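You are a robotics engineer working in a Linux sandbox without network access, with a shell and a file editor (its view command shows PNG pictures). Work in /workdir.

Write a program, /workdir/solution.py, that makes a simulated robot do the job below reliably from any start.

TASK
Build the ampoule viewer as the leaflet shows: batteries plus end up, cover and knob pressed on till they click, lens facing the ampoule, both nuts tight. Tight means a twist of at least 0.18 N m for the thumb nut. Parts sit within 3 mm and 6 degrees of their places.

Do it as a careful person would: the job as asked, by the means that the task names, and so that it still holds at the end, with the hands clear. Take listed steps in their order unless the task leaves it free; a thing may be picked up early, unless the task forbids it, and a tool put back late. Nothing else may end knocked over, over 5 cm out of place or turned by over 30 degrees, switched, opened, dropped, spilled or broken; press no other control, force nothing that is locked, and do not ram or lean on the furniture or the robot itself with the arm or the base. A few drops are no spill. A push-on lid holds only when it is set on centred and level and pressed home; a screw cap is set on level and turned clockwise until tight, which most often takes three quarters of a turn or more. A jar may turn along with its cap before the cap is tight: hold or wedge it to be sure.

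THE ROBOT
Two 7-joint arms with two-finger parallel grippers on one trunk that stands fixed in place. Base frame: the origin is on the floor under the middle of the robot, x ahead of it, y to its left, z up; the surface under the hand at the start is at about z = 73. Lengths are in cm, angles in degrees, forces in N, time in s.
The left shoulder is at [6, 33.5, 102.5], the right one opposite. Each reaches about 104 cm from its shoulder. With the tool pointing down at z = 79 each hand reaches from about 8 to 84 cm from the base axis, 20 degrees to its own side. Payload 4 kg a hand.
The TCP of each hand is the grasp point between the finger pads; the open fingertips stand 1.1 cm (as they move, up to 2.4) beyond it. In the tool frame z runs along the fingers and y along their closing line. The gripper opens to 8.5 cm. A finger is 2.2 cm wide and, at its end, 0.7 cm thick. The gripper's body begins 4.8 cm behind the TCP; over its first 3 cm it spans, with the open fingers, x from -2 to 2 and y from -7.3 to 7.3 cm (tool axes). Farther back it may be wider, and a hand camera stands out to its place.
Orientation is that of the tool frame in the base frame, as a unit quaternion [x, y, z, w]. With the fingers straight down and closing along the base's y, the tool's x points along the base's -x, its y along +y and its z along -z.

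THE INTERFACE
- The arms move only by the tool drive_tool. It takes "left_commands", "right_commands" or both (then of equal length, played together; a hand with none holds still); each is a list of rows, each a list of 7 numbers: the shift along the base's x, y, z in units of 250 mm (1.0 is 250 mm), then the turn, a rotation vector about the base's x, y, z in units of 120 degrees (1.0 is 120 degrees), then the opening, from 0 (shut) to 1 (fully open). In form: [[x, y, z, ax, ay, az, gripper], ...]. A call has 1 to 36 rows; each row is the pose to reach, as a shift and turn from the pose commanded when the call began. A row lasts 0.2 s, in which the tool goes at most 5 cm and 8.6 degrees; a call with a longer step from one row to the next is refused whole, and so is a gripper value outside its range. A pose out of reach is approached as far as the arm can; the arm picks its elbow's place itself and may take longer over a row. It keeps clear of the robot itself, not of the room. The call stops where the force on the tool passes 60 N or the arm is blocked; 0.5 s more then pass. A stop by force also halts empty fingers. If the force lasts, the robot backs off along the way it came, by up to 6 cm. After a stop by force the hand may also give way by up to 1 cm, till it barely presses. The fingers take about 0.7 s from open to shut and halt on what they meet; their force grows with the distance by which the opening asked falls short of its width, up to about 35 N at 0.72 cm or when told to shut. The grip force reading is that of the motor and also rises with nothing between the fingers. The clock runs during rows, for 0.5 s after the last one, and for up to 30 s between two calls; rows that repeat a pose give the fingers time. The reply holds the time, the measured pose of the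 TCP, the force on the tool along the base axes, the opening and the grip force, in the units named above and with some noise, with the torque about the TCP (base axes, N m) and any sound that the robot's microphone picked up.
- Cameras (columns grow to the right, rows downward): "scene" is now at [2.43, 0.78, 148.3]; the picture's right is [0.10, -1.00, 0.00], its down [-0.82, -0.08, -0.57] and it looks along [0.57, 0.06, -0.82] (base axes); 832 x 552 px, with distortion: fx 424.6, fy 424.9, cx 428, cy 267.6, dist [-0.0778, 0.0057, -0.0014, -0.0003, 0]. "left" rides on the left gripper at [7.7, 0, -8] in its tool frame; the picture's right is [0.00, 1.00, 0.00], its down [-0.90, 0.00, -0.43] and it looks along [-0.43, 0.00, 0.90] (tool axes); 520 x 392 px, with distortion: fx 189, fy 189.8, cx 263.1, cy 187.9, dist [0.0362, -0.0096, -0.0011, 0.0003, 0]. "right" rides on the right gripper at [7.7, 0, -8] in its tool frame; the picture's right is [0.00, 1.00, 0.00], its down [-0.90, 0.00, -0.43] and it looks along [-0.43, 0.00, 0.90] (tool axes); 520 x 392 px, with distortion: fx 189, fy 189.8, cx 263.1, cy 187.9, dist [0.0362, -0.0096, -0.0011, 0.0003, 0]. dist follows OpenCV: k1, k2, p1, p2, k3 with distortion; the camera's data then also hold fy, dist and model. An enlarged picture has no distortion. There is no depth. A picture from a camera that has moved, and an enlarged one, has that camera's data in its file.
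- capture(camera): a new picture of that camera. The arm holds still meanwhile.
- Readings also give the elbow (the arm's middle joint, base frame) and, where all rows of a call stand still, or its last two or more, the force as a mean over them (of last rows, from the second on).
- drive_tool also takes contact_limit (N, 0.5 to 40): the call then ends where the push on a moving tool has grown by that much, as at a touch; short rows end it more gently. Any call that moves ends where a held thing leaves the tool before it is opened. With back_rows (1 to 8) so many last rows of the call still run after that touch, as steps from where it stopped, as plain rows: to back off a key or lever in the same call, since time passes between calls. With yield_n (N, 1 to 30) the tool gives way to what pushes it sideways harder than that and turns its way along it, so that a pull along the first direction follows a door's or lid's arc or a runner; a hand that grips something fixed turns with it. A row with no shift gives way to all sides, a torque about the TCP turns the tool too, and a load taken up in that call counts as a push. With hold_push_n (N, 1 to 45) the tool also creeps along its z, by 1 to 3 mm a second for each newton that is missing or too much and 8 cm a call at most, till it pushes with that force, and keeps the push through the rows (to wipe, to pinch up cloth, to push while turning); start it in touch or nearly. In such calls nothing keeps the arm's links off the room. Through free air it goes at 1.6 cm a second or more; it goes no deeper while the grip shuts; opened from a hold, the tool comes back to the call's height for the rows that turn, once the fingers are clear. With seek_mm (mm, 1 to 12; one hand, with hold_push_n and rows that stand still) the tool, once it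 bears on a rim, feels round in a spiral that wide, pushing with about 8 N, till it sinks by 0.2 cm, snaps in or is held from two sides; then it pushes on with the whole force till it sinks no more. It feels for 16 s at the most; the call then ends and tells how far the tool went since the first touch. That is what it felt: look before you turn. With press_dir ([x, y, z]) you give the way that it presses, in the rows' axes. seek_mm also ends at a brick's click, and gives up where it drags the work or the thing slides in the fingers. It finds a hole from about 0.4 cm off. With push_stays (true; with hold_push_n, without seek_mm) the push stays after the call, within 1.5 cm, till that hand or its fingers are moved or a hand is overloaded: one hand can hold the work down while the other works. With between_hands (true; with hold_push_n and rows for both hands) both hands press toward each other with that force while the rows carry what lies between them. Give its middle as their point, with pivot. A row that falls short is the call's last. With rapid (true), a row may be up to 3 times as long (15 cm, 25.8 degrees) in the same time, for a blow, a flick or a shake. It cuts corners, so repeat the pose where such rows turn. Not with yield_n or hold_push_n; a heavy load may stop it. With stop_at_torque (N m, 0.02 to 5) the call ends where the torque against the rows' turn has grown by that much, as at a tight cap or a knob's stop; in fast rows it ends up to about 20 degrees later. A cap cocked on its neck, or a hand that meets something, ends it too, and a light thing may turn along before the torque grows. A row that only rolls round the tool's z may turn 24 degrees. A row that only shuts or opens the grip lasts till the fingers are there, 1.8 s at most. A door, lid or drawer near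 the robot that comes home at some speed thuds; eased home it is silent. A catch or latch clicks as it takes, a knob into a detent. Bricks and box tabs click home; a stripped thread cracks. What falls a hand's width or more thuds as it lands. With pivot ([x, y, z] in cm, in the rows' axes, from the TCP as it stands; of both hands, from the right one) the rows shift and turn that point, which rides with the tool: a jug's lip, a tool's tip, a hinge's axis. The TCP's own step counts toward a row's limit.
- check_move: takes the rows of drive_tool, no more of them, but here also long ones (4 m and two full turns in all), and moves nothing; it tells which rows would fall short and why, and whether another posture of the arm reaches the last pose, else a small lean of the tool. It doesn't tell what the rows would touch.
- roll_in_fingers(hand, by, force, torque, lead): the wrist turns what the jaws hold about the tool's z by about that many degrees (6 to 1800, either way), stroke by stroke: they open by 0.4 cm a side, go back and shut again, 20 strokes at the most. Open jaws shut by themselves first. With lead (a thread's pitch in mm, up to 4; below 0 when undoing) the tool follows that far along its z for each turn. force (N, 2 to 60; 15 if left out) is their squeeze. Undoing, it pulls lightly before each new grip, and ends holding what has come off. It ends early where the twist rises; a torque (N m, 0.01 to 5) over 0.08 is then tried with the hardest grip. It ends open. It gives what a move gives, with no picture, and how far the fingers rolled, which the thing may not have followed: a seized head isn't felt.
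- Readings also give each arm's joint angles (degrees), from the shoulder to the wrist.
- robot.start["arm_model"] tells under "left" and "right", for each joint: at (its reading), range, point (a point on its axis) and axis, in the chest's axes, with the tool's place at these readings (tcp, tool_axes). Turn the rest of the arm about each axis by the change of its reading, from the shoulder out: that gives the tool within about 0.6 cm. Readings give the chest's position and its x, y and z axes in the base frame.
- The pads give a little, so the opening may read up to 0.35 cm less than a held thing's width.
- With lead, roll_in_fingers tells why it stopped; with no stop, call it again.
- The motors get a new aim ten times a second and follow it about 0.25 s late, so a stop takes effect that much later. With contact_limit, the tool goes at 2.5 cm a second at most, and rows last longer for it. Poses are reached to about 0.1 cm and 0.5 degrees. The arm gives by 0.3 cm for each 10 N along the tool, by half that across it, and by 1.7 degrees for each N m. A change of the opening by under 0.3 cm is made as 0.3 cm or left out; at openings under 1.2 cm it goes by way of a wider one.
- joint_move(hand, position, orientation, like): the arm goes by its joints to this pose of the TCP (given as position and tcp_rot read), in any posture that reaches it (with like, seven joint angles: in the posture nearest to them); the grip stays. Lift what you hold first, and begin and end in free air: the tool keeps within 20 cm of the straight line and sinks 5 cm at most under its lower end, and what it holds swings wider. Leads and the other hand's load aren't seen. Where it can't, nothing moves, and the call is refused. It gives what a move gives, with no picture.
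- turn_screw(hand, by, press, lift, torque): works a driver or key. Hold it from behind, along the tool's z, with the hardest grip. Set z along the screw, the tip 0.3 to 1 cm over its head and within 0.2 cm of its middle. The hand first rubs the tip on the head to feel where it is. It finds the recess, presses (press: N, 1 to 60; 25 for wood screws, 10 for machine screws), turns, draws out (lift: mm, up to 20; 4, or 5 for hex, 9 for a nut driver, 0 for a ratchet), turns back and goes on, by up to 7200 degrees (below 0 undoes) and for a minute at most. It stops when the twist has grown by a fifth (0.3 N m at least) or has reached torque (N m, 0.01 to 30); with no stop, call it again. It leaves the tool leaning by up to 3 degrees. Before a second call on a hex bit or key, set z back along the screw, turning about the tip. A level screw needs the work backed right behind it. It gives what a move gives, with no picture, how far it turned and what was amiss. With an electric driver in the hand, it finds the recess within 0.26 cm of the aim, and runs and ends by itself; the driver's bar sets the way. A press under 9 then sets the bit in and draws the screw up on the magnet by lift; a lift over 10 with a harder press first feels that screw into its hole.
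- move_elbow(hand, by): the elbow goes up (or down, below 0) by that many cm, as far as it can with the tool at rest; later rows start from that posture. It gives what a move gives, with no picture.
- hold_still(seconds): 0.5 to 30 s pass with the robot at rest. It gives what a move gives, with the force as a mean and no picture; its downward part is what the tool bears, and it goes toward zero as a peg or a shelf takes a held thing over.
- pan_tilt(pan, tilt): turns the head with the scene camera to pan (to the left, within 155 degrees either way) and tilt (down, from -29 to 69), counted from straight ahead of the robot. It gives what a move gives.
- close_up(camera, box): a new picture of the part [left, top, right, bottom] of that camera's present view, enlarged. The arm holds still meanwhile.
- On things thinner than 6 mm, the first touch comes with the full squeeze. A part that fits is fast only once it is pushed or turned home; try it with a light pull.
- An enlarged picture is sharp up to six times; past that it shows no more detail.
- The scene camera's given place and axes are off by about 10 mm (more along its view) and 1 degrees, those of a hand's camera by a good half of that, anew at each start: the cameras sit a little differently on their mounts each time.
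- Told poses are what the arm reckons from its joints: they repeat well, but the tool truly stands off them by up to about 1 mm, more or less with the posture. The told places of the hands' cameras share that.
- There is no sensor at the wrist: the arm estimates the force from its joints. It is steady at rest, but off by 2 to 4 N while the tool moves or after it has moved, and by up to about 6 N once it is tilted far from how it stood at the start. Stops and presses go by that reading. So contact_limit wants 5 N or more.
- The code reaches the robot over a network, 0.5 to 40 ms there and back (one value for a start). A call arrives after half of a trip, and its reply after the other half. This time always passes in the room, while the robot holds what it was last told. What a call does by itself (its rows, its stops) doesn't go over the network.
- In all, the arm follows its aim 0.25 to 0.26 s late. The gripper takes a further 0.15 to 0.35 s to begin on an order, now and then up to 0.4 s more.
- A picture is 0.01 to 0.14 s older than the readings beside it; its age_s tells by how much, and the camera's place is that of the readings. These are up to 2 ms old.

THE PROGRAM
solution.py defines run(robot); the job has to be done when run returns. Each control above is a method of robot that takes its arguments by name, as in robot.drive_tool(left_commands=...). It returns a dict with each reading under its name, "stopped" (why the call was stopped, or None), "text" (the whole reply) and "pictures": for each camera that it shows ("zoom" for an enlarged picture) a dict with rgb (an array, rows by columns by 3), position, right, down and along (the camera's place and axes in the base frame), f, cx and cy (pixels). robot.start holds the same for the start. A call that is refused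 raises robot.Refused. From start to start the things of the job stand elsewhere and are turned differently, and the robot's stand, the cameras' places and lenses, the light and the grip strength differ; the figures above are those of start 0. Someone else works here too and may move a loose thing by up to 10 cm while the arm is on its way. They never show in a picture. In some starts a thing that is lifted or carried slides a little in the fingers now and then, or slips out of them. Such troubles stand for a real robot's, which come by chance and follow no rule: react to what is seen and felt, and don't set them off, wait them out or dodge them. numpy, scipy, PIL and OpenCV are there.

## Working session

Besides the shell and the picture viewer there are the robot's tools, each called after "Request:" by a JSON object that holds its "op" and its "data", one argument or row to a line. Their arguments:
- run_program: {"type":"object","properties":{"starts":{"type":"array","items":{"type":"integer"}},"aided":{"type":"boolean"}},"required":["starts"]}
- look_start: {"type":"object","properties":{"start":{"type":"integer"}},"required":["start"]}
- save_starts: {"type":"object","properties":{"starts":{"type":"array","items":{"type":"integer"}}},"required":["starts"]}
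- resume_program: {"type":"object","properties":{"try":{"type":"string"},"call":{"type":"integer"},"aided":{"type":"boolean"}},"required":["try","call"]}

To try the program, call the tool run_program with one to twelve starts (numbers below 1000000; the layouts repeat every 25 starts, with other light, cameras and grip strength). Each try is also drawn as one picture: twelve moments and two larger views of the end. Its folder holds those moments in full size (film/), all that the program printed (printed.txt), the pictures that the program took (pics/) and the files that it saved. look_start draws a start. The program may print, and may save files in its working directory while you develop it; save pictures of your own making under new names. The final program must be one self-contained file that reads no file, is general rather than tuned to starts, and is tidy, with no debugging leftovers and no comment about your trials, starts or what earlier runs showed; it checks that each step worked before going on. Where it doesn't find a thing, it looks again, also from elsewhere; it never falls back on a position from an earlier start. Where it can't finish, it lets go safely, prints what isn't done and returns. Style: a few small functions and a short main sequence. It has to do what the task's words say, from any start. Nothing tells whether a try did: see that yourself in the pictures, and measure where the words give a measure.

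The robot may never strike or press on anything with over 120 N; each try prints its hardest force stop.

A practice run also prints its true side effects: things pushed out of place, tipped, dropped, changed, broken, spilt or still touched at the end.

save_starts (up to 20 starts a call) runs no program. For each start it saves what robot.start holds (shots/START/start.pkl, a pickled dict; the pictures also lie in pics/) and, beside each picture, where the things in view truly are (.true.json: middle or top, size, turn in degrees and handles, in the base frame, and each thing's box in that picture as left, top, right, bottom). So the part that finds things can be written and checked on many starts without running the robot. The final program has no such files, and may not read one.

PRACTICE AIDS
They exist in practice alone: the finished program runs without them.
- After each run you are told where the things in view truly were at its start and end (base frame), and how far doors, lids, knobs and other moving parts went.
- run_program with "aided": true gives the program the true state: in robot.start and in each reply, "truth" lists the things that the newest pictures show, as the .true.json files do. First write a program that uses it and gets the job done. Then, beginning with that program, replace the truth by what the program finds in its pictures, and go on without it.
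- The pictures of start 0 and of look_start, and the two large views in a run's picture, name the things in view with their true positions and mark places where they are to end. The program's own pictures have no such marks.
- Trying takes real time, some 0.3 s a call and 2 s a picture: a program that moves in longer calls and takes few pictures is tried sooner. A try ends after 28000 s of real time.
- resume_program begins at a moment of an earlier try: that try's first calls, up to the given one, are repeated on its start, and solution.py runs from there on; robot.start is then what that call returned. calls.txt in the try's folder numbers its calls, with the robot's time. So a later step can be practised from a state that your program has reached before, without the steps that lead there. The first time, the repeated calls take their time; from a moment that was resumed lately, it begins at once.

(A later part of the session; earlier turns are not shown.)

```bash
cd /workdir; cat src/a_geom.py src/b_parts.py src/c_view.py
```

```text
from collections import namedtuple
from contextlib import suppress
from functools import lru_cache

import cv2
import numpy as np
from scipy.optimize import least_squares
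from scipy.spatial.transform import Rotation


# ---------------------------------------------------------------- frames (4 x 4, cm, degrees)

def frame(x=0.0, y=0.0, z=0.0, yaw=0.0, pitch=0.0, roll=0.0):
    T = np.eye(4)
    T[:3, :3] = Rotation.from_euler('ZYX', [yaw, pitch, roll], degrees=True).as_matrix()
    T[:3, 3] = x, y, z
    return T


def nudge(step):
    """The frame of a shift and a rotation vector (radians)."""
    T = frame(*step[:3])
    T[:3, :3] = Rotation.from_rotvec(step[3:]).as_matrix()
    return T


def step_of(T):
    return np.r_[T[:3, 3], Rotation.from_matrix(T[:3, :3]).as_rotvec()]


def inv(T):
    return np.linalg.inv(T)


def apply(T, points):
    return np.asarray(points) @ T[:3, :3].T + T[:3, 3]


def norm(v):
    return np.linalg.norm(v, axis=-1)


def yaw_of(T):
    return np.degrees(np.arctan2(-T[0, 1], T[1, 1]))


def tilt_of(T):
    return np.degrees(np.arccos(np.clip(T[2, 2], -1, 1)))


# ---------------------------------------------------------------- shapes

Piece = namedtuple('Piece', 'round at half colour solid drawn')


def box(size_x, size_y, low, high, colour=None, x=0.0, y=0.0, drawn=True):
    half = np.array([size_x, size_y, high - low]) / 2
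    return Piece(False, frame(x, y, (low + high) / 2), half, colour, high > low, drawn)


def rod(diameter, low, high, colour=None, x=0.0, y=0.0, drawn=True):
    return box(diameter, diameter, low, high, colour, x, y, drawn)._replace(round=True)


def hole(diameter, z, x=0.0, y=0.0):
    return rod(diameter, z, z, x=x, y=y)


def placed(shape, T):
    return [piece._replace(at=T @ piece.at) for piece in shape]


def spread(half, gap):
    count = max(1, round(2 * half / gap))
    return (np.arange(count) + 0.5) / count * 2 * half - half


def piece_edges(piece, eye, gap):
    """Points and directions of the edges that face an eye, all in the piece's own frame."""
    half, axes, lines = piece.half, np.eye(3), []
    if piece.round:
        angle = spread(np.pi, min(gap / half[0], 0.5))
        out = np.c_[np.cos(angle), np.sin(angle), 0 * angle]
        for end in () if piece.drawn == 'sides' else (1, -1) if piece.solid else (1,):
            seen = (end * eye[2] > half[2]) | (piece.solid & (out @ eye > half[0]))
            lines.append(((out * half[0] + end * half[2] * axes[2])[seen], np.cross(axes[2], out)[seen]))
        if piece.solid and norm(eye[:2]) > half[0]:
            along = spread(half[2], gap)[:, None] * axes[2]
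            for side in (1, -1):
                a = np.arctan2(eye[1], eye[0]) + side * np.arccos(half[0] / norm(eye[:2]))
                lines.append((along + half[0] * np.array([np.cos(a), np.sin(a), 0]), 0 * along + axes[2]))
    else:
        for k, i, j in ((0, 1, 2), (1, 0, 2), (2, 0, 1))[:3 if piece.solid else 2]:
            along = spread(half[k], gap)[:, None] * axes[k]
            for a, b in ((1, 1), (-1, 1), (1, -1), (-1, -1))[:4 if piece.solid else 2]:
                if b * eye[j] > half[j] or (piece.solid and a * eye[i] > half[i]):
                    lines.append((along + a * half[i] * axes[i] + b * half[j] * axes[j], 0 * along + axes[k]))
    lines.append((np.zeros((0, 3)),) * 2)
    return np.vstack([line[0] for line in lines]), np.vstack([line[1] for line in lines])


def entry(piece, eye, points, slack=0.0):
    """Where the rays from an eye (0) to points (1) enter a solid piece; infinite where they miss."""
    back = inv(piece.at)
    start = apply(back, eye)
    ray = apply(back, points) - start + 1e-9
    half = np.maximum(piece.half + slack, 1e-3)
    ends = (np.array([-half, half]) - start)[:, None] / ray
    near, far = ends.min(0).max(1), ends.max(0).min(1)
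    if piece.round:
        square = (ray[:, :2] ** 2).sum(1)
        middle = -ray[:, :2] @ start[:2] / square
        rest = middle ** 2 - (start[:2] @ start[:2] - half[0] ** 2) / square
        chord = np.sign(rest) * np.sqrt(np.abs(rest))
        near, far = np.maximum(near, middle - chord), np.minimum(far, middle + chord)
    return np.where((near < far) & (near > 0), near, np.inf)


def hidden(solids, eye, points, slack):
    mask = np.zeros(len(points), bool)
    for piece in solids:
        if piece.solid:
            mask |= entry(piece, eye, points, slack) < 1
    return mask


def outline(shape, eye, gap, others=()):
    """Points and directions of the edges of a placed shape that an eye sees past the other solids."""
    points, ways = [np.zeros((0, 3))], [np.zeros((0, 3))]
    for piece in shape:
        if piece.drawn:
            p, d = piece_edges(piece, apply(inv(piece.at), eye), gap)
            points.append(apply(piece.at, p))
            ways.append(d @ piece.at[:3, :3].T)
    points, ways = np.vstack(points), np.vstack(ways)
    seen = ~hidden(shape, eye, points, -0.02) & ~hidden(others, eye, points, 0.04)
    return points[seen], ways[seen]


def distance(piece, points):
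    """From points to a piece, negative inside it."""
    p = np.abs(apply(inv(piece.at), points))
    q = np.stack([norm(p[..., :2]), p[..., 2]], -1) - piece.half[1:] if piece.round else p - piece.half
    return norm(np.maximum(q, 0)) + np.minimum(q.max(-1), 0)


def corners(shape, margin=0.0):
    signs = np.array(list(np.ndindex(2, 2, 2))) * 2 - 1
    return np.vstack([apply(piece.at, signs * (piece.half + margin)) for piece in shape])


def bulk(shape):
    return max(shape, key=lambda piece: piece.half.prod())


def skin(piece, gap):
    """Points all over a piece's surface."""
    p = np.stack(np.meshgrid(*[np.linspace(-1, 1, int(2 * half / gap) + 2) for half in piece.half]), -1).reshape(-1, 3)
    p = p[np.abs(p).max(1) == 1]
    if piece.round:
        p[:, :2] *= (np.abs(p[:, :2]).max(1) / (norm(p[:, :2]) + 1e-9))[:, None]
    return apply(piece.at, p * piece.half)


# ---------------------------------------------------------------- the things of the job

TABLE = 73.0
PLATE = TABLE + 1.6
PITCH = 11.0        # from rod to rod
ROD_TOP = 13.4      # above the plate

# The base's frame: on the plate at the middle rod, x away from the battery box, y along the rods.
BASE = [box(15, 27, -1.6, 0, 'plate', x=-4.5),
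        *[box(2.12, 2.52, 0, 0, y=k * PITCH) for k in (-1, 0, 1)],
        *[rod(0.6, -0.3, ROD_TOP - 0.2 - (k == 0) * 1.1, y=k * PITCH) for k in (-1, 0, 1)],
        rod(0.5, 0, 0.6, x=-5.2),
        rod(2.16, 0, 1.15, x=-9.8), hole(1.27, 1.15, x=-9.8),
        rod(1.2, 0, 0.2, x=-9, y=-9.5), rod(0.6, 0.2, 1.3, x=-9, y=-9.5),
        box(4.2, 7.2, 0, 2.8, 'black', x=-9, y=8.8), box(3.44, 6.42, 2.8, 3.6, 'black', x=-9, y=8.8),
        hole(2.76, 3.6, x=-9, y=7.3), hole(2.76, 3.6, x=-9, y=10.3)]


def turned(piece, **angles):
    return piece._replace(at=piece.at @ frame(**angles))


def socket(piece):
    return turned(piece, roll=180)


POST = [box(2.38, 1.98, 0, 11.2, 'pale'), box(2.36, 1.96, 11.19, 11.2, 'steel', drawn=False), hole(0.72, 11.2),
        *[box(0.5, 0.46, 11.2, 11.2, x=0.95 * side) for side in (1, -1)],
        *[turned(box(11.2, 0.46, 5.6, 5.6, x=1.19 * side), pitch=90 * side) for side in (1, -1)]]
BAR = [box(26, 5, 0, 1.6, 'teal'), *[hole(0.7, 1.6, x=k * PITCH, y=0.7) for k in (-1, 0, 1)]]
BATTERY = [rod(2.53, 0, 3.43, 'blue'), rod(2.53, 3.43, 4.8, 'steel'), rod(2.4, 4.8, 4.85, 'steel', drawn=False), hole(0.64, 5.0),
           rod(2.4, -0.01, 0, 'steel', drawn=False)]
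LENS = [rod(2.0, 0, 1.4, 'black'), turned(rod(4.95, 3.52, 4.52, 'black'), roll=90),
        turned(rod(4.2, 3.51, 4.53, drawn=False), roll=90), turned(rod(2.6, 3.5, 4.54, 'clear', drawn=False), roll=90),
        *[turned(hole(4.2, 4.02, y=0.51 * side), roll=-90 * side) for side in (1, -1)]]
AMPOULE = [rod(1.61, 0.03, 2.52), rod(1.62, 2.52, 3.75), rod(1.61, 3.75, 4.4, 'amber', drawn='sides'),
           rod(0.8, 4.4, 6.1, 'amber', drawn=False), rod(0.63, 6.1, 7.2, 'amber', drawn='sides'), hole(0.3, 7.5)]
VIAL = [rod(3.0, 0.1, 3.3, 'label'), rod(3.0, 3.3, 5.0, 'label', drawn=False), rod(2.3, 5.45, 5.75, 'cap')]
POST_RACK = [box(4.2, 5.4, -0.8, 0, 'wood', drawn=False), rod(0.5, 0, 3.5, drawn=False)]
PANEL_RACK = [box(10, 5, -0.75, 0.05, 'wood', drawn=False), box(7.95, 1.9, 0.05, 1.75, 'wood')]

# A thing in one of the ways in which it rests. Its shape; how many there are; the angle after which it looks the same
# again (0: round); what it stands in, how high, and how far it may lean there about its x; how readily it is believed.
# If it has fallen over: the kind that it becomes when it is tipped back, and its own frame in the frame of that one.
Kind = namedtuple('Kind', 'name shape count period stand rise sway odds righted', defaults=([], 0, 0, 1, None))
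KINDS = {kind.name: kind for kind in (
    Kind('base', BASE, 1, 360, [], PLATE - TABLE),
    Kind('black panel', [box(9.45, 0.3, 0, 10.7, 'black')], 1, 180, PANEL_RACK, 0.75, 2),
    Kind('white panel', [box(9.45, 0.3, 0, 10.7, 'steel')], 1, 180, PANEL_RACK, 0.75, 2),
    Kind('post', POST, 3, 180, POST_RACK, 0.8),
    Kind('bar', BAR, 1, 360),
    Kind('block', [box(16, 4.44, 0, 2, 'wood'), hole(1.3, 2), rod(1.1, 2, 2.9, x=-6)], 1, 360),
    Kind('cover', [box(7.16, 4.18, 0.06, 2.8, 'black'), socket(box(6.5, 3.5, 0.06, 0.06))], 1, 180),
    Kind('vial', VIAL, 12, 0),
    Kind('battery', BATTERY, 2, 0),
    Kind('cup', [rod(3.17, 0.08, 2.85, 'yellow'), hole(1.93, 2.85), socket(hole(0.6, 0.08))], 1, 0),
    Kind('nut', [rod(2.5, 0.42, 1.54, 'yellow'), hole(0.65, 1.54), rod(1.4, 0, 0.42), socket(hole(0.65, 0))], 2, 0),
    Kind('knob', [rod(2.14, 0.12, 1.77, 'red'), socket(hole(0.7, 0.12))], 1, 0),
    Kind('ampoule', AMPOULE, 1, 0, [rod(3.6, -0.4, 1.6, 'wood', drawn=False)], 0.4),
    Kind('lens', LENS, 1, 180),
    Kind('stalk', [rod(1.2, 0.18, 3.92, 'pale'), rod(1.0, 4.03, 4.04, 'steel')], 1, 0))}


# Upside down these parts show the same outline and a few faint edges more, so less is asked of them.
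UPTURNED_ODDS = {'knob': 1.08, 'nut': 1.33, 'cover': 1.3}


def bare(kind):
    return kind._replace(stand=[], rise=0, sway=0, odds=0.75 if kind.stand else kind.odds)


def fallen(name, yaw, *pitches):
    """The kinds that a part becomes as it tips over toward its `yaw` side, by each of some angles in turn."""
    upright = kind = bare(KINDS[name])
    before = np.eye(4)
    for pitch in pitches:
        rest = frame(pitch=pitch) @ frame(yaw=yaw)
        points = np.vstack([skin(piece, 0.2) for piece in placed(upright.shape, rest)])
        rest = frame(*-bulk(placed(upright.shape, rest)).at[:2, 3], -points[:, 2].min()) @ rest
        shape = [p._replace(colour=None) if p.half[2] < 0.05 and pitch < 180 else p for p in placed(upright.shape, rest)]
        footprint = box(*np.ptp(points, axis=0)[:2], 0, 0, x=np.mean(np.quantile(corners(shape)[:, 0], (0, 1))), drawn=False)
        period = upright.period if pitch == 180 else 180 if name in ('post', 'stalk') else 360
        odds = UPTURNED_ODDS.get(name, 0.88) if pitch == 180 else 0.88
        kind = upright._replace(shape=[footprint] + shape, period=period, odds=odds, righted=(kind, before @ inv(rest)))
        before = rest
        yield kind


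# The other ways in which a part may rest once it has left its first place.
STRAYS = [bare(KINDS['post']), bare(KINDS['ampoule']), *fallen('post', 0, 90), *fallen('post', 90, 90),
          *fallen('stalk', 0, 90), *fallen('ampoule', 0, 90), *fallen('lens', 90, 96), *fallen('lens', 0, 112),
          *fallen('cover', 90, 90), *(kind for name in ('battery', 'cup', 'nut', 'knob', 'cover') for kind in fallen(name, 0, 90, 180))]

# The tints that count as a colour: from (red, blue, brightness) to (red, blue, brightness).
COLOURS = {
    'amber': [(0.2, -0.75, -1.6, 0.5, -0.28, -0.5)],
    'black': [(-0.18, 0.0, -3, 0.03, 0.22, -0.65)],
    'blue': [(-0.42, 0.17, -1.3, -0.12, 0.5, -0.3), (-0.62, 0.3, -0.9, -0.3, 0.52, -0.15)],
    'clear': [(-2, -2, -0.75, 2, 2, 1)],
    'pale': [(-0.2, -0.12, -0.95, 0.1, 0.2, 0.6)],
    'plate': [(-0.26, 0.11, -0.7, -0.15, 0.24, 0.2)],
    'red': [(0.45, -0.18, -1.5, 1.2, 0.18, 0)],
    'steel': [(-0.12, 0.06, -0.7, 0.0, 0.18, 0.6)],
    'table': [(-0.04, -0.1, -0.8, 0.06, 0.03, 0.3), (-0.08, 0, 0.09, 0, 0.1, 0.4)],
    'teal': [(-0.8, -0.03, -1.2, -0.38, 0.2, -0.2)],
    'wood': [(0.11, -0.36, -1.3, 0.3, -0.11, 0)],
    'yellow': [(-0.05, -1.4, -1.4, 0.3, -0.45, 0.2)]}
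COLOURS['cap'] = COLOURS['red'] + [(-1.1, -0.5, -1.1, -0.5, -0.15, 0), (-0.8, 0.4, -1, -0.35, 0.9, 0.1)]
COLOURS['label'] = COLOURS['cap'] + COLOURS['black'] + COLOURS['steel'] + COLOURS['clear']
COLOURS['ground'] = COLOURS['table'] + COLOURS['plate'] + COLOURS['wood'] + COLOURS['teal']


# ---------------------------------------------------------------- pictures and fitting

STILL = np.zeros((1, 3))      # a list of shifts that holds no other than none


class View:
    """One picture with its camera. `told` is the camera's given frame, `fix` the correction of its mount.
    A hand's camera is `near`: it shows faint edges well, but colours in the hand's own shade."""

    def __init__(self, picture, fix=np.eye(4), table=None, near=False):
        self.told = np.eye(4)
        axes = np.column_stack([picture['right'], picture['down'], picture['along']])
        self.told[:3, :3], self.told[:3, 3] = Rotation.from_matrix(axes).as_matrix(), picture['position']
        self.f, self.centre = picture['f'], np.array([picture['cx'], picture['cy']])
        self.rgb = np.asarray(picture['rgb'], np.float32)
        if 'dist' in picture:
            given = np.array([[self.f, 0, self.centre[0]], [0, picture['fy'], self.centre[1]], [0, 0, 1]])
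            wanted = given.copy()
            wanted[1, 1] = self.f
            self.rgb = cv2.undistort(self.rgb, given, np.array(picture['dist']), None, wanted)
        self.size = np.array(self.rgb.shape[1::-1])
        self.table, self.near = table, near
        self.blockers, self.blurs, self.masks = [], {}, {}
        self.mount(fix)

    def mount(self, fix):
        self.pose = self.told @ fix
        self.eye, self.back = self.pose[:3, 3], inv(self.pose)

    def project(self, points):
        p = apply(self.back, points)
        return self.centre + self.f * p[..., :2] / np.maximum(p[..., 2:], 0.1)

    def on_level(self, pixels, z):
        ray = np.c_[(pixels - self.centre) / self.f, np.ones(len(pixels))] @ self.pose[:3, :3].T
        return self.eye + ray * (z - self.eye[2]) / np.minimum(ray[:, 2:], -1e-3)

    def inside(self, pixels, border=3):
        return ((pixels > border) & (pixels < self.size - 1 - border)).all(-1)

    def scale(self, point):
        """Pixels to the centimetre at a point."""
        return self.f / max(apply(self.back, point)[2], 1)

    def blurred(self, sigma):
        sigma = round(2 * sigma) / 2
        if sigma not in self.blurs:
            self.blurs[sigma] = cv2.GaussianBlur(self.rgb, (0, 0), sigma)
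        return self.blurs[sigma]

    def mask(self, colour):
        """How well each pixel has a colour, by its red and blue against green and its brightness against the table's."""
        if colour not in self.masks:
            red, green, blue = cv2.split(np.log((self.blurred(1) + 12) / np.float32(self.table + 12)))
            tint = np.dstack([red - green, blue - green, (red + green + blue) / 3])
            misses = [(np.maximum(np.float32(r[:3]) - tint, tint - np.float32(r[3:])) * np.float32([25, 25, 6])).max(2)
                      for r in COLOURS[colour]]
            self.masks[colour] = np.clip(1 - np.min(misses, 0) / (4 if self.near else 1), 0, 1)
        return self.masks[colour]

    def normals(self, points, ways):
        """The directions across some edges in the picture, and how long each bit of edge looks (up to 1)."""
        d = self.project(points + 0.01 * ways) - self.project(points)
        return np.c_[-d[:, 1], d[:, 0]] / (norm(d)[:, None] + 1e-9), np.minimum(norm(d) / np.quantile(norm(d), 0.9), 1)


def sample(image, pixels):
    pixels = pixels.astype(np.float32)
    return cv2.remap(image, pixels[..., 0], pixels[..., 1], cv2.INTER_LINEAR, borderMode=cv2.BORDER_REPLICATE)


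def edge_gaps(view, shape, reach, others=()):
    """For the shape's edges: points, pixels per cm of their motion, pixels to the picture's edge, weights."""
    middle = shape[0].at[:3, 3]
    gap = max(5 / view.scale(middle), 0.06)
    points, ways = outline(shape, view.eye, gap, [*view.blockers, *others])
    keep = view.inside(view.project(points))
    points, ways = points[keep], ways[keep]
    if not len(points):
        return points, points, np.zeros(0), np.zeros(0)
    pixels, (normal, length) = view.project(points), view.normals(points, ways)
    reach = max(reach * view.scale(middle), 2.0)
    stride = max(1.0, reach / 10)
    offsets = np.arange(-np.ceil(reach / stride) - 2, np.ceil(reach / stride) + 3) * stride
    line = pixels[:, None] + offsets[:, None] * normal[:, None]
    image = view.blurred(min(0.8 * stride, 3))
    profile = sum(sample(image, line + k * normal[:, None, ::-1] * [1, -1]) for k in (-2, 0, 2)) / 3
    slope = norm(profile[:, 2:] - profile[:, :-2])
    before, here, after = slope[:, :-2], slope[:, 1:-1], slope[:, 2:]
    contrast = here / (norm(profile[:, 2:-2]) + 40)
    merit = np.sqrt(contrast) * ((here >= before) & (here > after)) * np.exp(-(offsets[2:-2] / reach) ** 2)
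    best = (np.arange(len(points)), merit.argmax(1))
    shift = 0.5 * (after - before)[best] / np.maximum((2 * here - before - after)[best], 1e-6)
    weight = length * np.clip(contrast[best] / 0.06 - 0.25, 0, 1) * (merit[best] > 0)
    lever = np.stack([((view.project(points + 0.01 * a) - pixels) * normal).sum(1) for a in np.eye(3)], 1) / 0.01
    gaps = offsets[2:-2][best[1]] + stride * np.clip(shift, -0.5, 0.5)
    usual = np.quantile(np.abs(gaps[weight > 0]), 0.6) if weight.any() else 0
    return points, lever, gaps, weight / (1 + (gaps / max(2.5 * usual, 0.25 * reach, 0.8)) ** 2) ** 2


def rows_for(T, points, lever):
    """How the edges move in the picture as the frame T is nudged."""
    local = lever @ T[:3, :3]
    return np.c_[local, np.cross(apply(inv(T), points), local)]


def fit(views, shape, T, spreads, reach=0.5, others=(), fix_spreads=None, prior=None):
    """The frame at which a shape's edges meet those of the pictures, held near `prior` by `spreads` (cm, degrees).
    With fix_spreads the mount of the views' camera is fitted too."""
    prior = T if prior is None else prior
    sigmas = np.r_[spreads, np.zeros(6) if fix_spreads is None else fix_spreads] * np.tile([1, 1, 1] + [np.pi / 180] * 3, 2)
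    stiff = np.maximum(sigmas, 1e-6) ** -2
    fix = inv(views[0].told) @ views[0].pose
    for span in [*np.geomspace(reach, 0.06, 6 + int(6 * reach)), 0.06, 0.06]:
        hessian = np.diag(stiff)
        pull = -stiff * np.r_[step_of(inv(prior) @ T), step_of(fix) * (fix_spreads is not None)]
        for view in views:
            points, lever, gaps, weight = edge_gaps(view, placed(shape, T), span, others)
            rows = np.c_[rows_for(T, points, lever), -rows_for(view.pose, points, lever)]
            hessian += 0.25 * (rows.T * weight) @ rows
            pull += 0.25 * (rows.T * weight) @ gaps
        step = np.linalg.solve(hessian, pull)
        T = T @ nudge(step[:6])
        if fix_spreads is not None:
            fix = fix @ nudge(step[6:])
            for view in views:
                view.mount(fix)
    return T


def edge_score(view, shape, shifts, tolerance, others=(), faint=False):
    """For each shift of a placed shape: how much of its outline lies within `tolerance` cm of an edge (0 to 1).
    With `faint`, an edge counts by how much it stands out from the picture on either side of it."""
    def contrast(off):
        a, b = (sample(image, pixels + (off + side) * width * across) for side in (1, -1))
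        return norm(a - b) / (norm(a + b) / 2 + 40)

    scale = view.scale(shape[0].at[:3, 3])
    points, ways = outline(shape, view.eye, max(2 * tolerance, 3 / scale), [*view.blockers, *others])
    if len(points) < 6:
        return np.zeros(len(shifts))
    points, ways = points[::1 + len(points) // 200], ways[::1 + len(points) // 200]
    width = max(tolerance * scale, 1.2)
    across, length = view.normals(points, ways)
    pixels, image = view.project(points + shifts[:, None]), view.blurred(0.6 * width)
    seen = view.inside(pixels) * length
    edged = np.tanh(contrast(0) / (0.03 + contrast(4) + contrast(-4) if faint else 0.12)) ** 2
    return (edged * seen).sum(1) / np.maximum(seen.sum(1), 0.6 * length.sum())


def agreement(views, shape, others=()):
    """How closely a placed shape's outline lies on the edges of some views (0 to 1)."""
    return np.mean([edge_score(view, shape, STILL, 0.04, others)[0] for view in views])


def grid(radius, gap):
    x, y = np.meshgrid(*[np.arange(-radius, radius + 1e-6, gap)] * 2)
    return np.c_[x.ravel(), y.ravel(), 0 * x.ravel()]


def snap(view, shape, T, radius, turns=(0,), tolerance=0.25, others=()):
    """The level shift and turn of the frame T that lays a shape's outline best on the picture's edges."""
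    shifts = grid(radius, tolerance)
    scores = np.array([edge_score(view, placed(shape, T @ frame(yaw=turn)), shifts, tolerance, others) for turn in turns])
    turn, shift = np.unravel_index(scores.argmax(), scores.shape)
    return frame(*shifts[shift]) @ T @ frame(yaw=turns[turn])


def surface(view, shape, others=(), count=9):
    """Points on the coloured faces of a placed shape that the view shows, and the name of each one's colour."""
    points, names = [], []
    for piece in shape:
        if piece.colour:
            slack = -min(0.15, 0.3 * piece.half.max())
            outer = view.project(corners([piece]))
            u, v = np.meshgrid(*np.linspace(outer.min(0), outer.max(0), count + 2)[1:-1].T)
            far = apply(view.pose, 200 * np.c_[(np.c_[u.ravel(), v.ravel()] - view.centre) / view.f, np.ones(u.size)])
            reach = entry(piece, view.eye, far)
            hit = np.isfinite(entry(piece, view.eye, far, slack))
            hit &= ~(np.min([entry(p, view.eye, far) for p in shape if p.solid], 0) < reach - 1e-6)
            points += list(view.eye + (far[hit] - view.eye) * reach[hit, None])
            names += [piece.colour] * hit.sum()
    points = np.reshape(points, (-1, 3))
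    seen = ~hidden([*view.blockers, *others], view.eye, points, 0.04)
    return points[seen], np.array(names, str)[seen]


def match(view, shape, others):
    """How well a placed shape's outline and colours lie on those of a view (0 to 1)."""
    return agreement([view], shape, others) * colour_score(view, *surface(view, shape, others), STILL)[0]


def table_colour(picture):
    view = View(picture)
    pixels = view.project(grid(24, 0.5) * [1, 1.8, 1] + [54, 0, TABLE])
    colours = sample(view.rgb, pixels[view.inside(pixels)][None])[0]
    lit = norm(colours) > 0.8 * np.median(norm(colours))
    plain = lit & (colours.max(1) < 250) & (colours[:, 0] > colours[:, 2])
    return np.median(colours[plain if plain.sum() > 100 else lit], 0)
```

```bash
cd /workdir; cat src/c_wfind.py src/d_arm.py
```

```text
# ---------------------------------------------------------------- finding things

SURE = 0.3      # the least rating of a thing that is really there
PLAIN = 0.35    # the same from close by
CLEAR = 0.45    # a rating that leaves little doubt


class Thing:
    def __init__(self, kind, pose):
        self.name, self.kind, self.pose, self.rating = kind.name, kind, pose, 1.0

    @property
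    def shape(self):
        return placed(self.kind.shape + self.kind.stand, self.pose)

    @property
    def stand(self):
        return placed(self.kind.stand, self.pose)

    @property
    def place(self):
        return self.pose[:3, 3]

    def covers(self, other):
        middle = apply(other.pose, corners(other.kind.shape).mean(0))
        return other.name != 'base' and any(distance(p, middle) < 0.4 for p in placed(self.kind.shape, self.pose) if p.solid)

    def overlaps(self, other):
        return self.covers(other) or other.covers(self)


def alike(kind, pose, step=15):
    """The frames in which a thing of a kind looks as it does at a pose."""
    return [pose @ frame(yaw=turn) for turn in range(0, 360, kind.period or step)]


def colour_score(view, points, names, shifts):
    """For each shift of some points: how well the picture has their colours there (0 to 1)."""
    score = np.full(len(shifts), float(len(points) > 0))
    for name in set(names):
        pixels = view.project(points[names == name] + shifts[:, None])
        seen = view.inside(pixels)
        share = (sample(view.mask(name), pixels) * seen).sum(1) / np.maximum(seen.sum(1), 0.6 * seen.shape[1])
        score *= np.minimum(1.15 * share, 1) ** 0.75
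    return score


def surroundings(view, shape, others):
    """Points on the ground round a placed shape that the view shows."""
    angle = spread(np.pi, 0.25)
    ring = np.c_[np.cos(angle), np.sin(angle), 0 * angle]
    ring /= (norm(ring) if shape[0].round else np.abs(ring).max(1))[:, None]
    points = apply(shape[0].at, ring * (shape[0].half + 0.6) - [0, 0, shape[0].half[2] - 0.4])
    return points[~hidden([*shape, *view.blockers, *others], view.eye, points, 0.2)]


def likeness(view, shape, shifts, tolerance, others=(), faint=False):
    """For each shift of a placed shape: how well its colours, its outline and its surroundings agree with a view."""
    score = colour_score(view, *surface(view, shape, others, 6), shifts)
    good = score > 0.2
    score[~good] = 0
    if good.any():
        ring = surroundings(view, shape, others)
        ground = colour_score(view, ring, np.full(len(ring), 'ground'), shifts[good]) if len(ring) else 0.7
        score[good] *= edge_score(view, shape, shifts[good], tolerance, others, faint) * (0.3 + 0.7 * ground)
    return score


def rate(view, thing, others):
    """How well a view shows a thing. Colours that the other things explain count for little."""
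    points, names = surface(view, placed(thing.kind.shape, thing.pose), others, 6)
    shares = [np.mean(hidden([p for p in others if p.colour and set(COLOURS[p.colour]) & set(COLOURS[name])],
                             view.eye, view.eye + 3 * (points[names == name] - view.eye), 0.15)) for name in set(names)]
    odds = thing.kind.odds * (1 - 0.8 * max(shares, default=0) ** 2)
    return odds * likeness(view, thing.shape, STILL, 0.06, others, view.near)[0]


def refine(view, thing, others):
    """Fit a resting thing to a view, either way round where its ends differ little, and rate it."""
    options = []
    if thing.kind.righted and thing.kind.period:
        thing.pose = snap(view, thing.kind.shape, thing.pose, 0.72, range(0, thing.kind.period, 8), 0.12, others)
    for flip in range(0, thing.kind.period or 1, 180):
        thing.pose = fit([view], thing.kind.shape + thing.kind.stand, thing.pose @ frame(yaw=flip),
                         [0.5, 0.5, 0, 0, 0, 8 * bool(thing.kind.period)], 0.4, others)
        options.append((rate(view, thing, others), thing.pose))
    thing.rating, thing.pose = max(options, key=lambda option: option[0])
    return thing


def search(view, kind, places, others=(), most=2, tolerance=0.3):
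    """The likeliest things of a kind that rest on the given places of the ground."""
    middle, rise, radius = np.r_[places.mean(0)[:2], TABLE], [0, 0, kind.rise], kind.shape[0].half[:2].max()
    turns, found = np.arange(0, kind.period or 1, min(np.degrees(4 * tolerance / radius), 15)), []
    scores = np.array([likeness(view, Thing(kind, frame(*middle + rise, turn)).shape, places - middle, tolerance) for turn in turns])
    while len(found) < most and scores.max() > 0.2:
        turn, place = np.unravel_index(scores.argmax(), scores.shape)
        scores[:, norm(places - places[place]) < max(radius, 1.5)] = 0
        found.append(refine(view, Thing(kind, frame(*places[place] + rise, turns[turn])), others))
    return found


def solids(things):
    return [piece for thing in things for piece in thing.shape if piece.solid]


def discover(searches, known, disproved):
    """The things besides the known ones that some views show; each search is a view, a kind and the places to try."""
    def lacking(kind):
        return kind.count - sum(thing.name == kind.name for thing in things)

    things = list(known)
    found = [(thing, view) for view, kind, places in searches if lacking(kind)
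             for thing in search(view, kind, places, solids(known), lacking(kind) + 4)
             if not any(other.kind.shape is kind.shape and thing.overlaps(other) for other in disproved)]
    found.sort(key=lambda option: (list(KINDS).index(option[0].name), -option[0].rating))
    for least in (0.8, 0.6, CLEAR, SURE):
        for thing, view in found:
            if thing.rating > least and lacking(thing.kind) and not any(map(thing.overlaps, things)):
                thing.rating = rate(view, thing, solids(things))
                things += [thing] * bool(thing.rating > least)
    REJ[:] = [t for t, v in found if not any(map(t.overlaps, things)) and setattr(t, 'rating', rate(v, t, solids(things))) is None]  #DBG
    return things[len(known):]
REJ = []  #DBG


# ---------------------------------------------------------------- the arms

FULL_OPENING = 8.5
WRIST = 31.0        # from the wrist's middle to the TCP
REACH = 71.8        # from the shoulder to the wrist's middle, the elbow still a little bent
TRAVEL = PLATE + ROD_TOP + 3.0      # whatever travels stays above this height
TURNING = 70.0      # the hand turns no farther ahead than this
RESTING = [-65, 15, -10, 90, 5, 75, 125]      # joint angles
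MOUNT = frame(7.7, 0, -8, pitch=-25.5) @ frame(yaw=90)


class Trouble(Exception):
    """A step did not work as it should."""


class Slip(Trouble):
    """A thing has left the fingers and is not in its place."""

    def __init__(self, thing):
        super().__init__(f'the {thing.name} was dropped')
        self.name = thing.name


def tool(x, y, z, yaw=0.0, lean=0.0):
    """The frame of a tool that points down, its tip leaning away from its camera by `lean`."""
    return frame(x, y, z, yaw, 180 - lean)


def tip_length(opening):
    return np.sqrt(5.7 ** 2 - (opening / 2 - 0.5) ** 2) - 3.25


def hand_shape(opening, camera=True):
    tip, inner = tip_length(opening), opening / 2
    shape = [box(3.8, 8.4, -10, -4.8), rod(7.6, -32, -10), box(3, 3.8, -11.8, -7.8, x=-3.8)]
    for side in (1, -1):
        shape += [box(2.2, 0.7, tip - 3.8, tip, y=side * (inner + 0.35)),
                  box(1.5, 0.7, tip - 3.8, tip - 0.6, y=side * (inner + 1.0)),
                  box(3.9, 3.1, -6, tip - 3.6, y=side * (inner + 1.55)),
                  box(3.0, 3.0, -9, tip - 5.6 + opening / 8, y=side * (4.7 + opening / 7))]
    return shape + camera * [box(6, 2.8, -12, -7.8, x=6.8), box(5, 9, -16.5, -13.3, x=5.4)]


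@lru_cache
def hand_points(opening):
    return np.vstack([skin(piece, 0.7 + 0.04 * piece.half.max()) for piece in hand_shape(opening)])


def clearances(points, obstacles):
    """From some points to each obstacle near them."""
    low, high = points.min(0) - 2, points.max(0) + 2
    near = [(piece, corners([piece])) for piece in obstacles]
    return np.array([distance(piece, points[points[:, 2] < c[:, 2].max() + 2]).min(initial=9) for piece, c in near
                     if (c.max(0) > low).all() and (c.min(0) < high).all()] + [9])


def zoom(robot, camera, pose, lens, points):
    """An enlarged picture of the part of a camera's view that holds the points."""
    p = apply(inv(pose), points)
    p = p[:, :2] / np.maximum(p[:, 2:], 1)
    square = np.minimum((p ** 2).sum(1, keepdims=True), 3)
    pixels = p * (1 + lens['dist'][0] * square + lens['dist'][1] * square ** 2) * lens['f'] + [lens['cx'], lens['cy']]
    size = np.array(lens['rgb'].shape[1::-1])
    low, high = np.clip(pixels.min(0), 0, size), np.clip(pixels.max(0), 0, size)
    half = size / 2 * np.clip(((high - low) / size).max(), 1 / 6, 0.9)
    middle = np.clip((low + high) / 2, half, size - half)
    return robot.close_up(camera=camera, box=[int(v) for v in (*(middle - half), *(middle + half))])['pictures']['zoom']


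class Arm:
    def __init__(self, robot, name):
        self.robot, self.name = robot, name
        self.side = 1 if name == 'left' else -1
        self.shoulder = np.array([6, 33.5 * self.side, 102.5])
        self.lens = robot.start['pictures'][name]
        self.table = table_colour(self.lens)
        self.fix, self.bias, self.base = np.eye(4), np.zeros(3), None
        self.asked = FULL_OPENING
        self.thing, self.held, self.width, self.clicked = None, None, 0.0, False
        self.read(robot.start)

    def read(self, reply):
        self.reply = reply
        self.pose = frame(*(reply[self.name + '_position'] + self.bias))
        self.pose[:3, :3] = Rotation.from_quat(reply[self.name + '_tcp_rot']).as_matrix()
        self.opening = reply[self.name + '_width']
        self.clicked |= any(sound in reply.get('text', '').partition('heard:')[2] for sound in ('snap', 'click'))
        return reply

    def carry(self, thing, held):
        """Note a thing in the hand, and its frame in the tool's."""
        self.thing, self.held = thing, held

    @property
    def load(self):
        return placed(self.thing.kind.shape, self.held) if self.thing else []

    def look(self, points):
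        """An enlarged view of the points. The camera's told frame also refines the tool's."""
        picture = zoom(self.robot, self.name, self.pose @ MOUNT @ self.fix, self.lens, points)
        view = View(picture, self.fix, self.table, near=True)
        self.pose = view.told @ inv(MOUNT)
        self.bias = self.pose[:3, 3] - self.reply[self.name + '_position']
        view.blockers = placed(hand_shape(self.opening, camera=False), self.pose)
        return view

    def to_wrist(self, T):
        return T[:3, 3] - WRIST * T[:3, 2] - self.shoulder

    def twist(self, T):
        """How far the tool is turned from the arm's own bearing, counted away from the last joint's nearer stop."""
        x, y, _ = self.to_wrist(T)
        return (self.side * (yaw_of(T) - np.degrees(np.arctan2(y, x))) + 10) % 360 - 10

    def reaches(self, T):
        """The wrist keeps off the other shoulder, and a tool that leans steeply has to point across the body."""
        wrist = self.to_wrist(T)
        free = 30 < norm(wrist) < REACH and norm(wrist + [0, 2 * self.shoulder[1], 0]) > 25
        return free and 8 < self.twist(T) < 325 and (T[2, 2] < -0.78 or self.side * T[1, 2] < -0.7)

    def leaned(self, T):
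        """T, with the tip leaned outward as far as is needed to reach it."""
        x, y, _ = T[:3, 3] - self.shoulder
        T, turn = T.copy(), Rotation.from_rotvec(np.radians(np.array([y, -x, 0]) / np.hypot(x, y))).as_matrix()
        for _ in range(40):
            if norm(self.to_wrist(T)) > REACH:
                T[:3, :3] = turn @ T[:3, :3]
        return T

    def path(self, start, end, pace):
        """Frames on the straight way from start to end, turning the way round that the last joint allows."""
        def untwisted(T):
            x, y, _ = self.to_wrist(T)
            twist = self.twist(T)
            if abs((yaw_of(T) - yaw_of(self.pose) + 180) % 360 - 180) < 5 and norm((T - self.pose)[:2, 3]) < 15:
                twist += 360 * round((170 - self.reply[self.name + '_joint angles'][6] - twist) / 360)
            yaw = self.side * twist + np.degrees(np.arctan2(y, x))
            return yaw, step_of(T @ inv(tool(*T[:3, 3], yaw)))[3:]
        (yaw0, lean0), (yaw1, lean1) = untwisted(start), untwisted(end)
        turn = np.hypot(yaw1 - yaw0, np.degrees(norm(lean1 - lean0)))
        count = int(max(norm(end[:3, 3] - start[:3, 3]) / pace, turn / min(7.5, 4 * pace))) + 1
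        return [frame(*(start + s * (end - start))[:3, 3]) @ nudge(np.r_[0, 0, 0, lean0 + s * (lean1 - lean0)])
                @ tool(0, 0, 0, yaw0 + s * (yaw1 - yaw0)) for s in np.arange(1, count + 1) / count]

    def way(self, stops, pace):
        return [T for a, b in zip((self.pose, *stops), stops) if norm(step_of(inv(a) @ b)) > 0.002 for T in self.path(a, b, pace) + [b]]

    def commands(self, frames):
        turns = [Rotation.from_matrix(T[:3, :3] @ self.pose[:3, :3].T).as_rotvec(degrees=True) for T in frames]
        rows = [[*((T - self.pose)[:3, 3] / 25), *(turn / 120), self.asked / FULL_OPENING] for T, turn in zip(frames, turns)]
        return {self.name + '_commands': np.array(rows).tolist()}

    def can_carry(self, start, end):
        """Ask the robot whether the arm gets to one frame and on to another."""
        frames = self.way([*self.route(self.pose, start), *self.route(start, end)], 2)
        kept = [frames[k] for k in np.linspace(0, len(frames) - 1, 36).astype(int)]
        LOG('check', self.name, SHOW(start), SHOW(end), self.robot.check_move(**self.commands(kept))['text'][:200])  #DBG
        return 'fall short' not in self.robot.check_move(**self.commands(kept))['text']

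    def drive(self, frames, **options):
        self.read(self.robot.drive_tool(**self.commands(frames), **options))
        if self.thing and self.opening < self.asked + 0.12:
            thing, self.thing = self.thing, None
            raise Slip(thing)
        return self.reply

    def short_of(self, T):
        return norm((T - self.pose)[:3, 3])

    def go(self, *stops, pace=3.5):
        """Through free air, by way of the given frames."""
        frames = self.way(stops, pace)
        while frames:
            within = [norm(step_of(inv(self.pose) @ T)[3:]) < 2.9 for T in frames[:36]]
            count = (within + [False]).index(False)
            end = frames[count - 1]
            if not self.drive(frames[:count])['stopped'] and self.short_of(end) > 0.8:
                self.drive(self.path(self.pose, end, pace)[:36])
            if self.reply['stopped'] or self.short_of(end) > 0.8:
                raise Trouble(f'the {self.name} arm was held up on its way')
            frames = frames[count:]

    def feel(self, T, limit=8, pace=0.5):
        """Straight toward T until the push has grown by the limit; tells whether it was stopped."""
        return self.drive(self.path(self.pose, T, max(pace, self.short_of(T) / 35))[:36], contact_limit=limit)['stopped']

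    def aside(self, T, by):
        """T, shifted along the fingers' closing line to the side that is easier to reach."""
        return min((T @ frame(y=by * side) for side in (1, -1)), key=lambda option: norm(self.to_wrist(option)))

    def above(self, T):
        """T, raised till the hand and its load are at the height for travel."""
        lowest = corners(placed(hand_shape(self.asked) + self.load, T))[:, 2].min()
        return self.leaned(frame(z=max(TRAVEL - lowest, 0)) @ T)

    def route(self, start, end):
        """Up, over and down; the turning is done well before the leaflets."""
        tops = [self.above(start), self.above(end)]
        return [tops[0], *(frame(x=min(TURNING - top[0, 3], 0)) @ top for top in tops), tops[1], end]

    def travel(self, T):
        self.go(*self.route(self.pose, T), pace=2 if self.thing else 3.5)

    def park(self):
        """Out of the way and out of the head's view, in a posture that leaves all joints room."""
        spot = tool(26, 70 * self.side, 104, 110 * self.side)
        try:
            if self.short_of(spot) > 2:
                self.travel(spot)
        except Trouble:
            self.drive(self.path(self.pose, frame(z=max(104 - self.pose[2, 3], 1)) @ self.pose, 2))
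        if self.short_of(spot) > 2 or np.abs(np.subtract(self.reply[self.name + '_joint angles'], RESTING)).max() > 90:
            self.read(self.robot.joint_move(hand=self.name, position=spot[:3, 3].tolist(), like=RESTING,
                                            orientation=Rotation.from_matrix(spot[:3, :3]).as_quat().tolist()))

    def grip(self, opening):
        self.asked = float(np.clip(opening, 0, FULL_OPENING))
        self.drive([self.pose] * 4)
```

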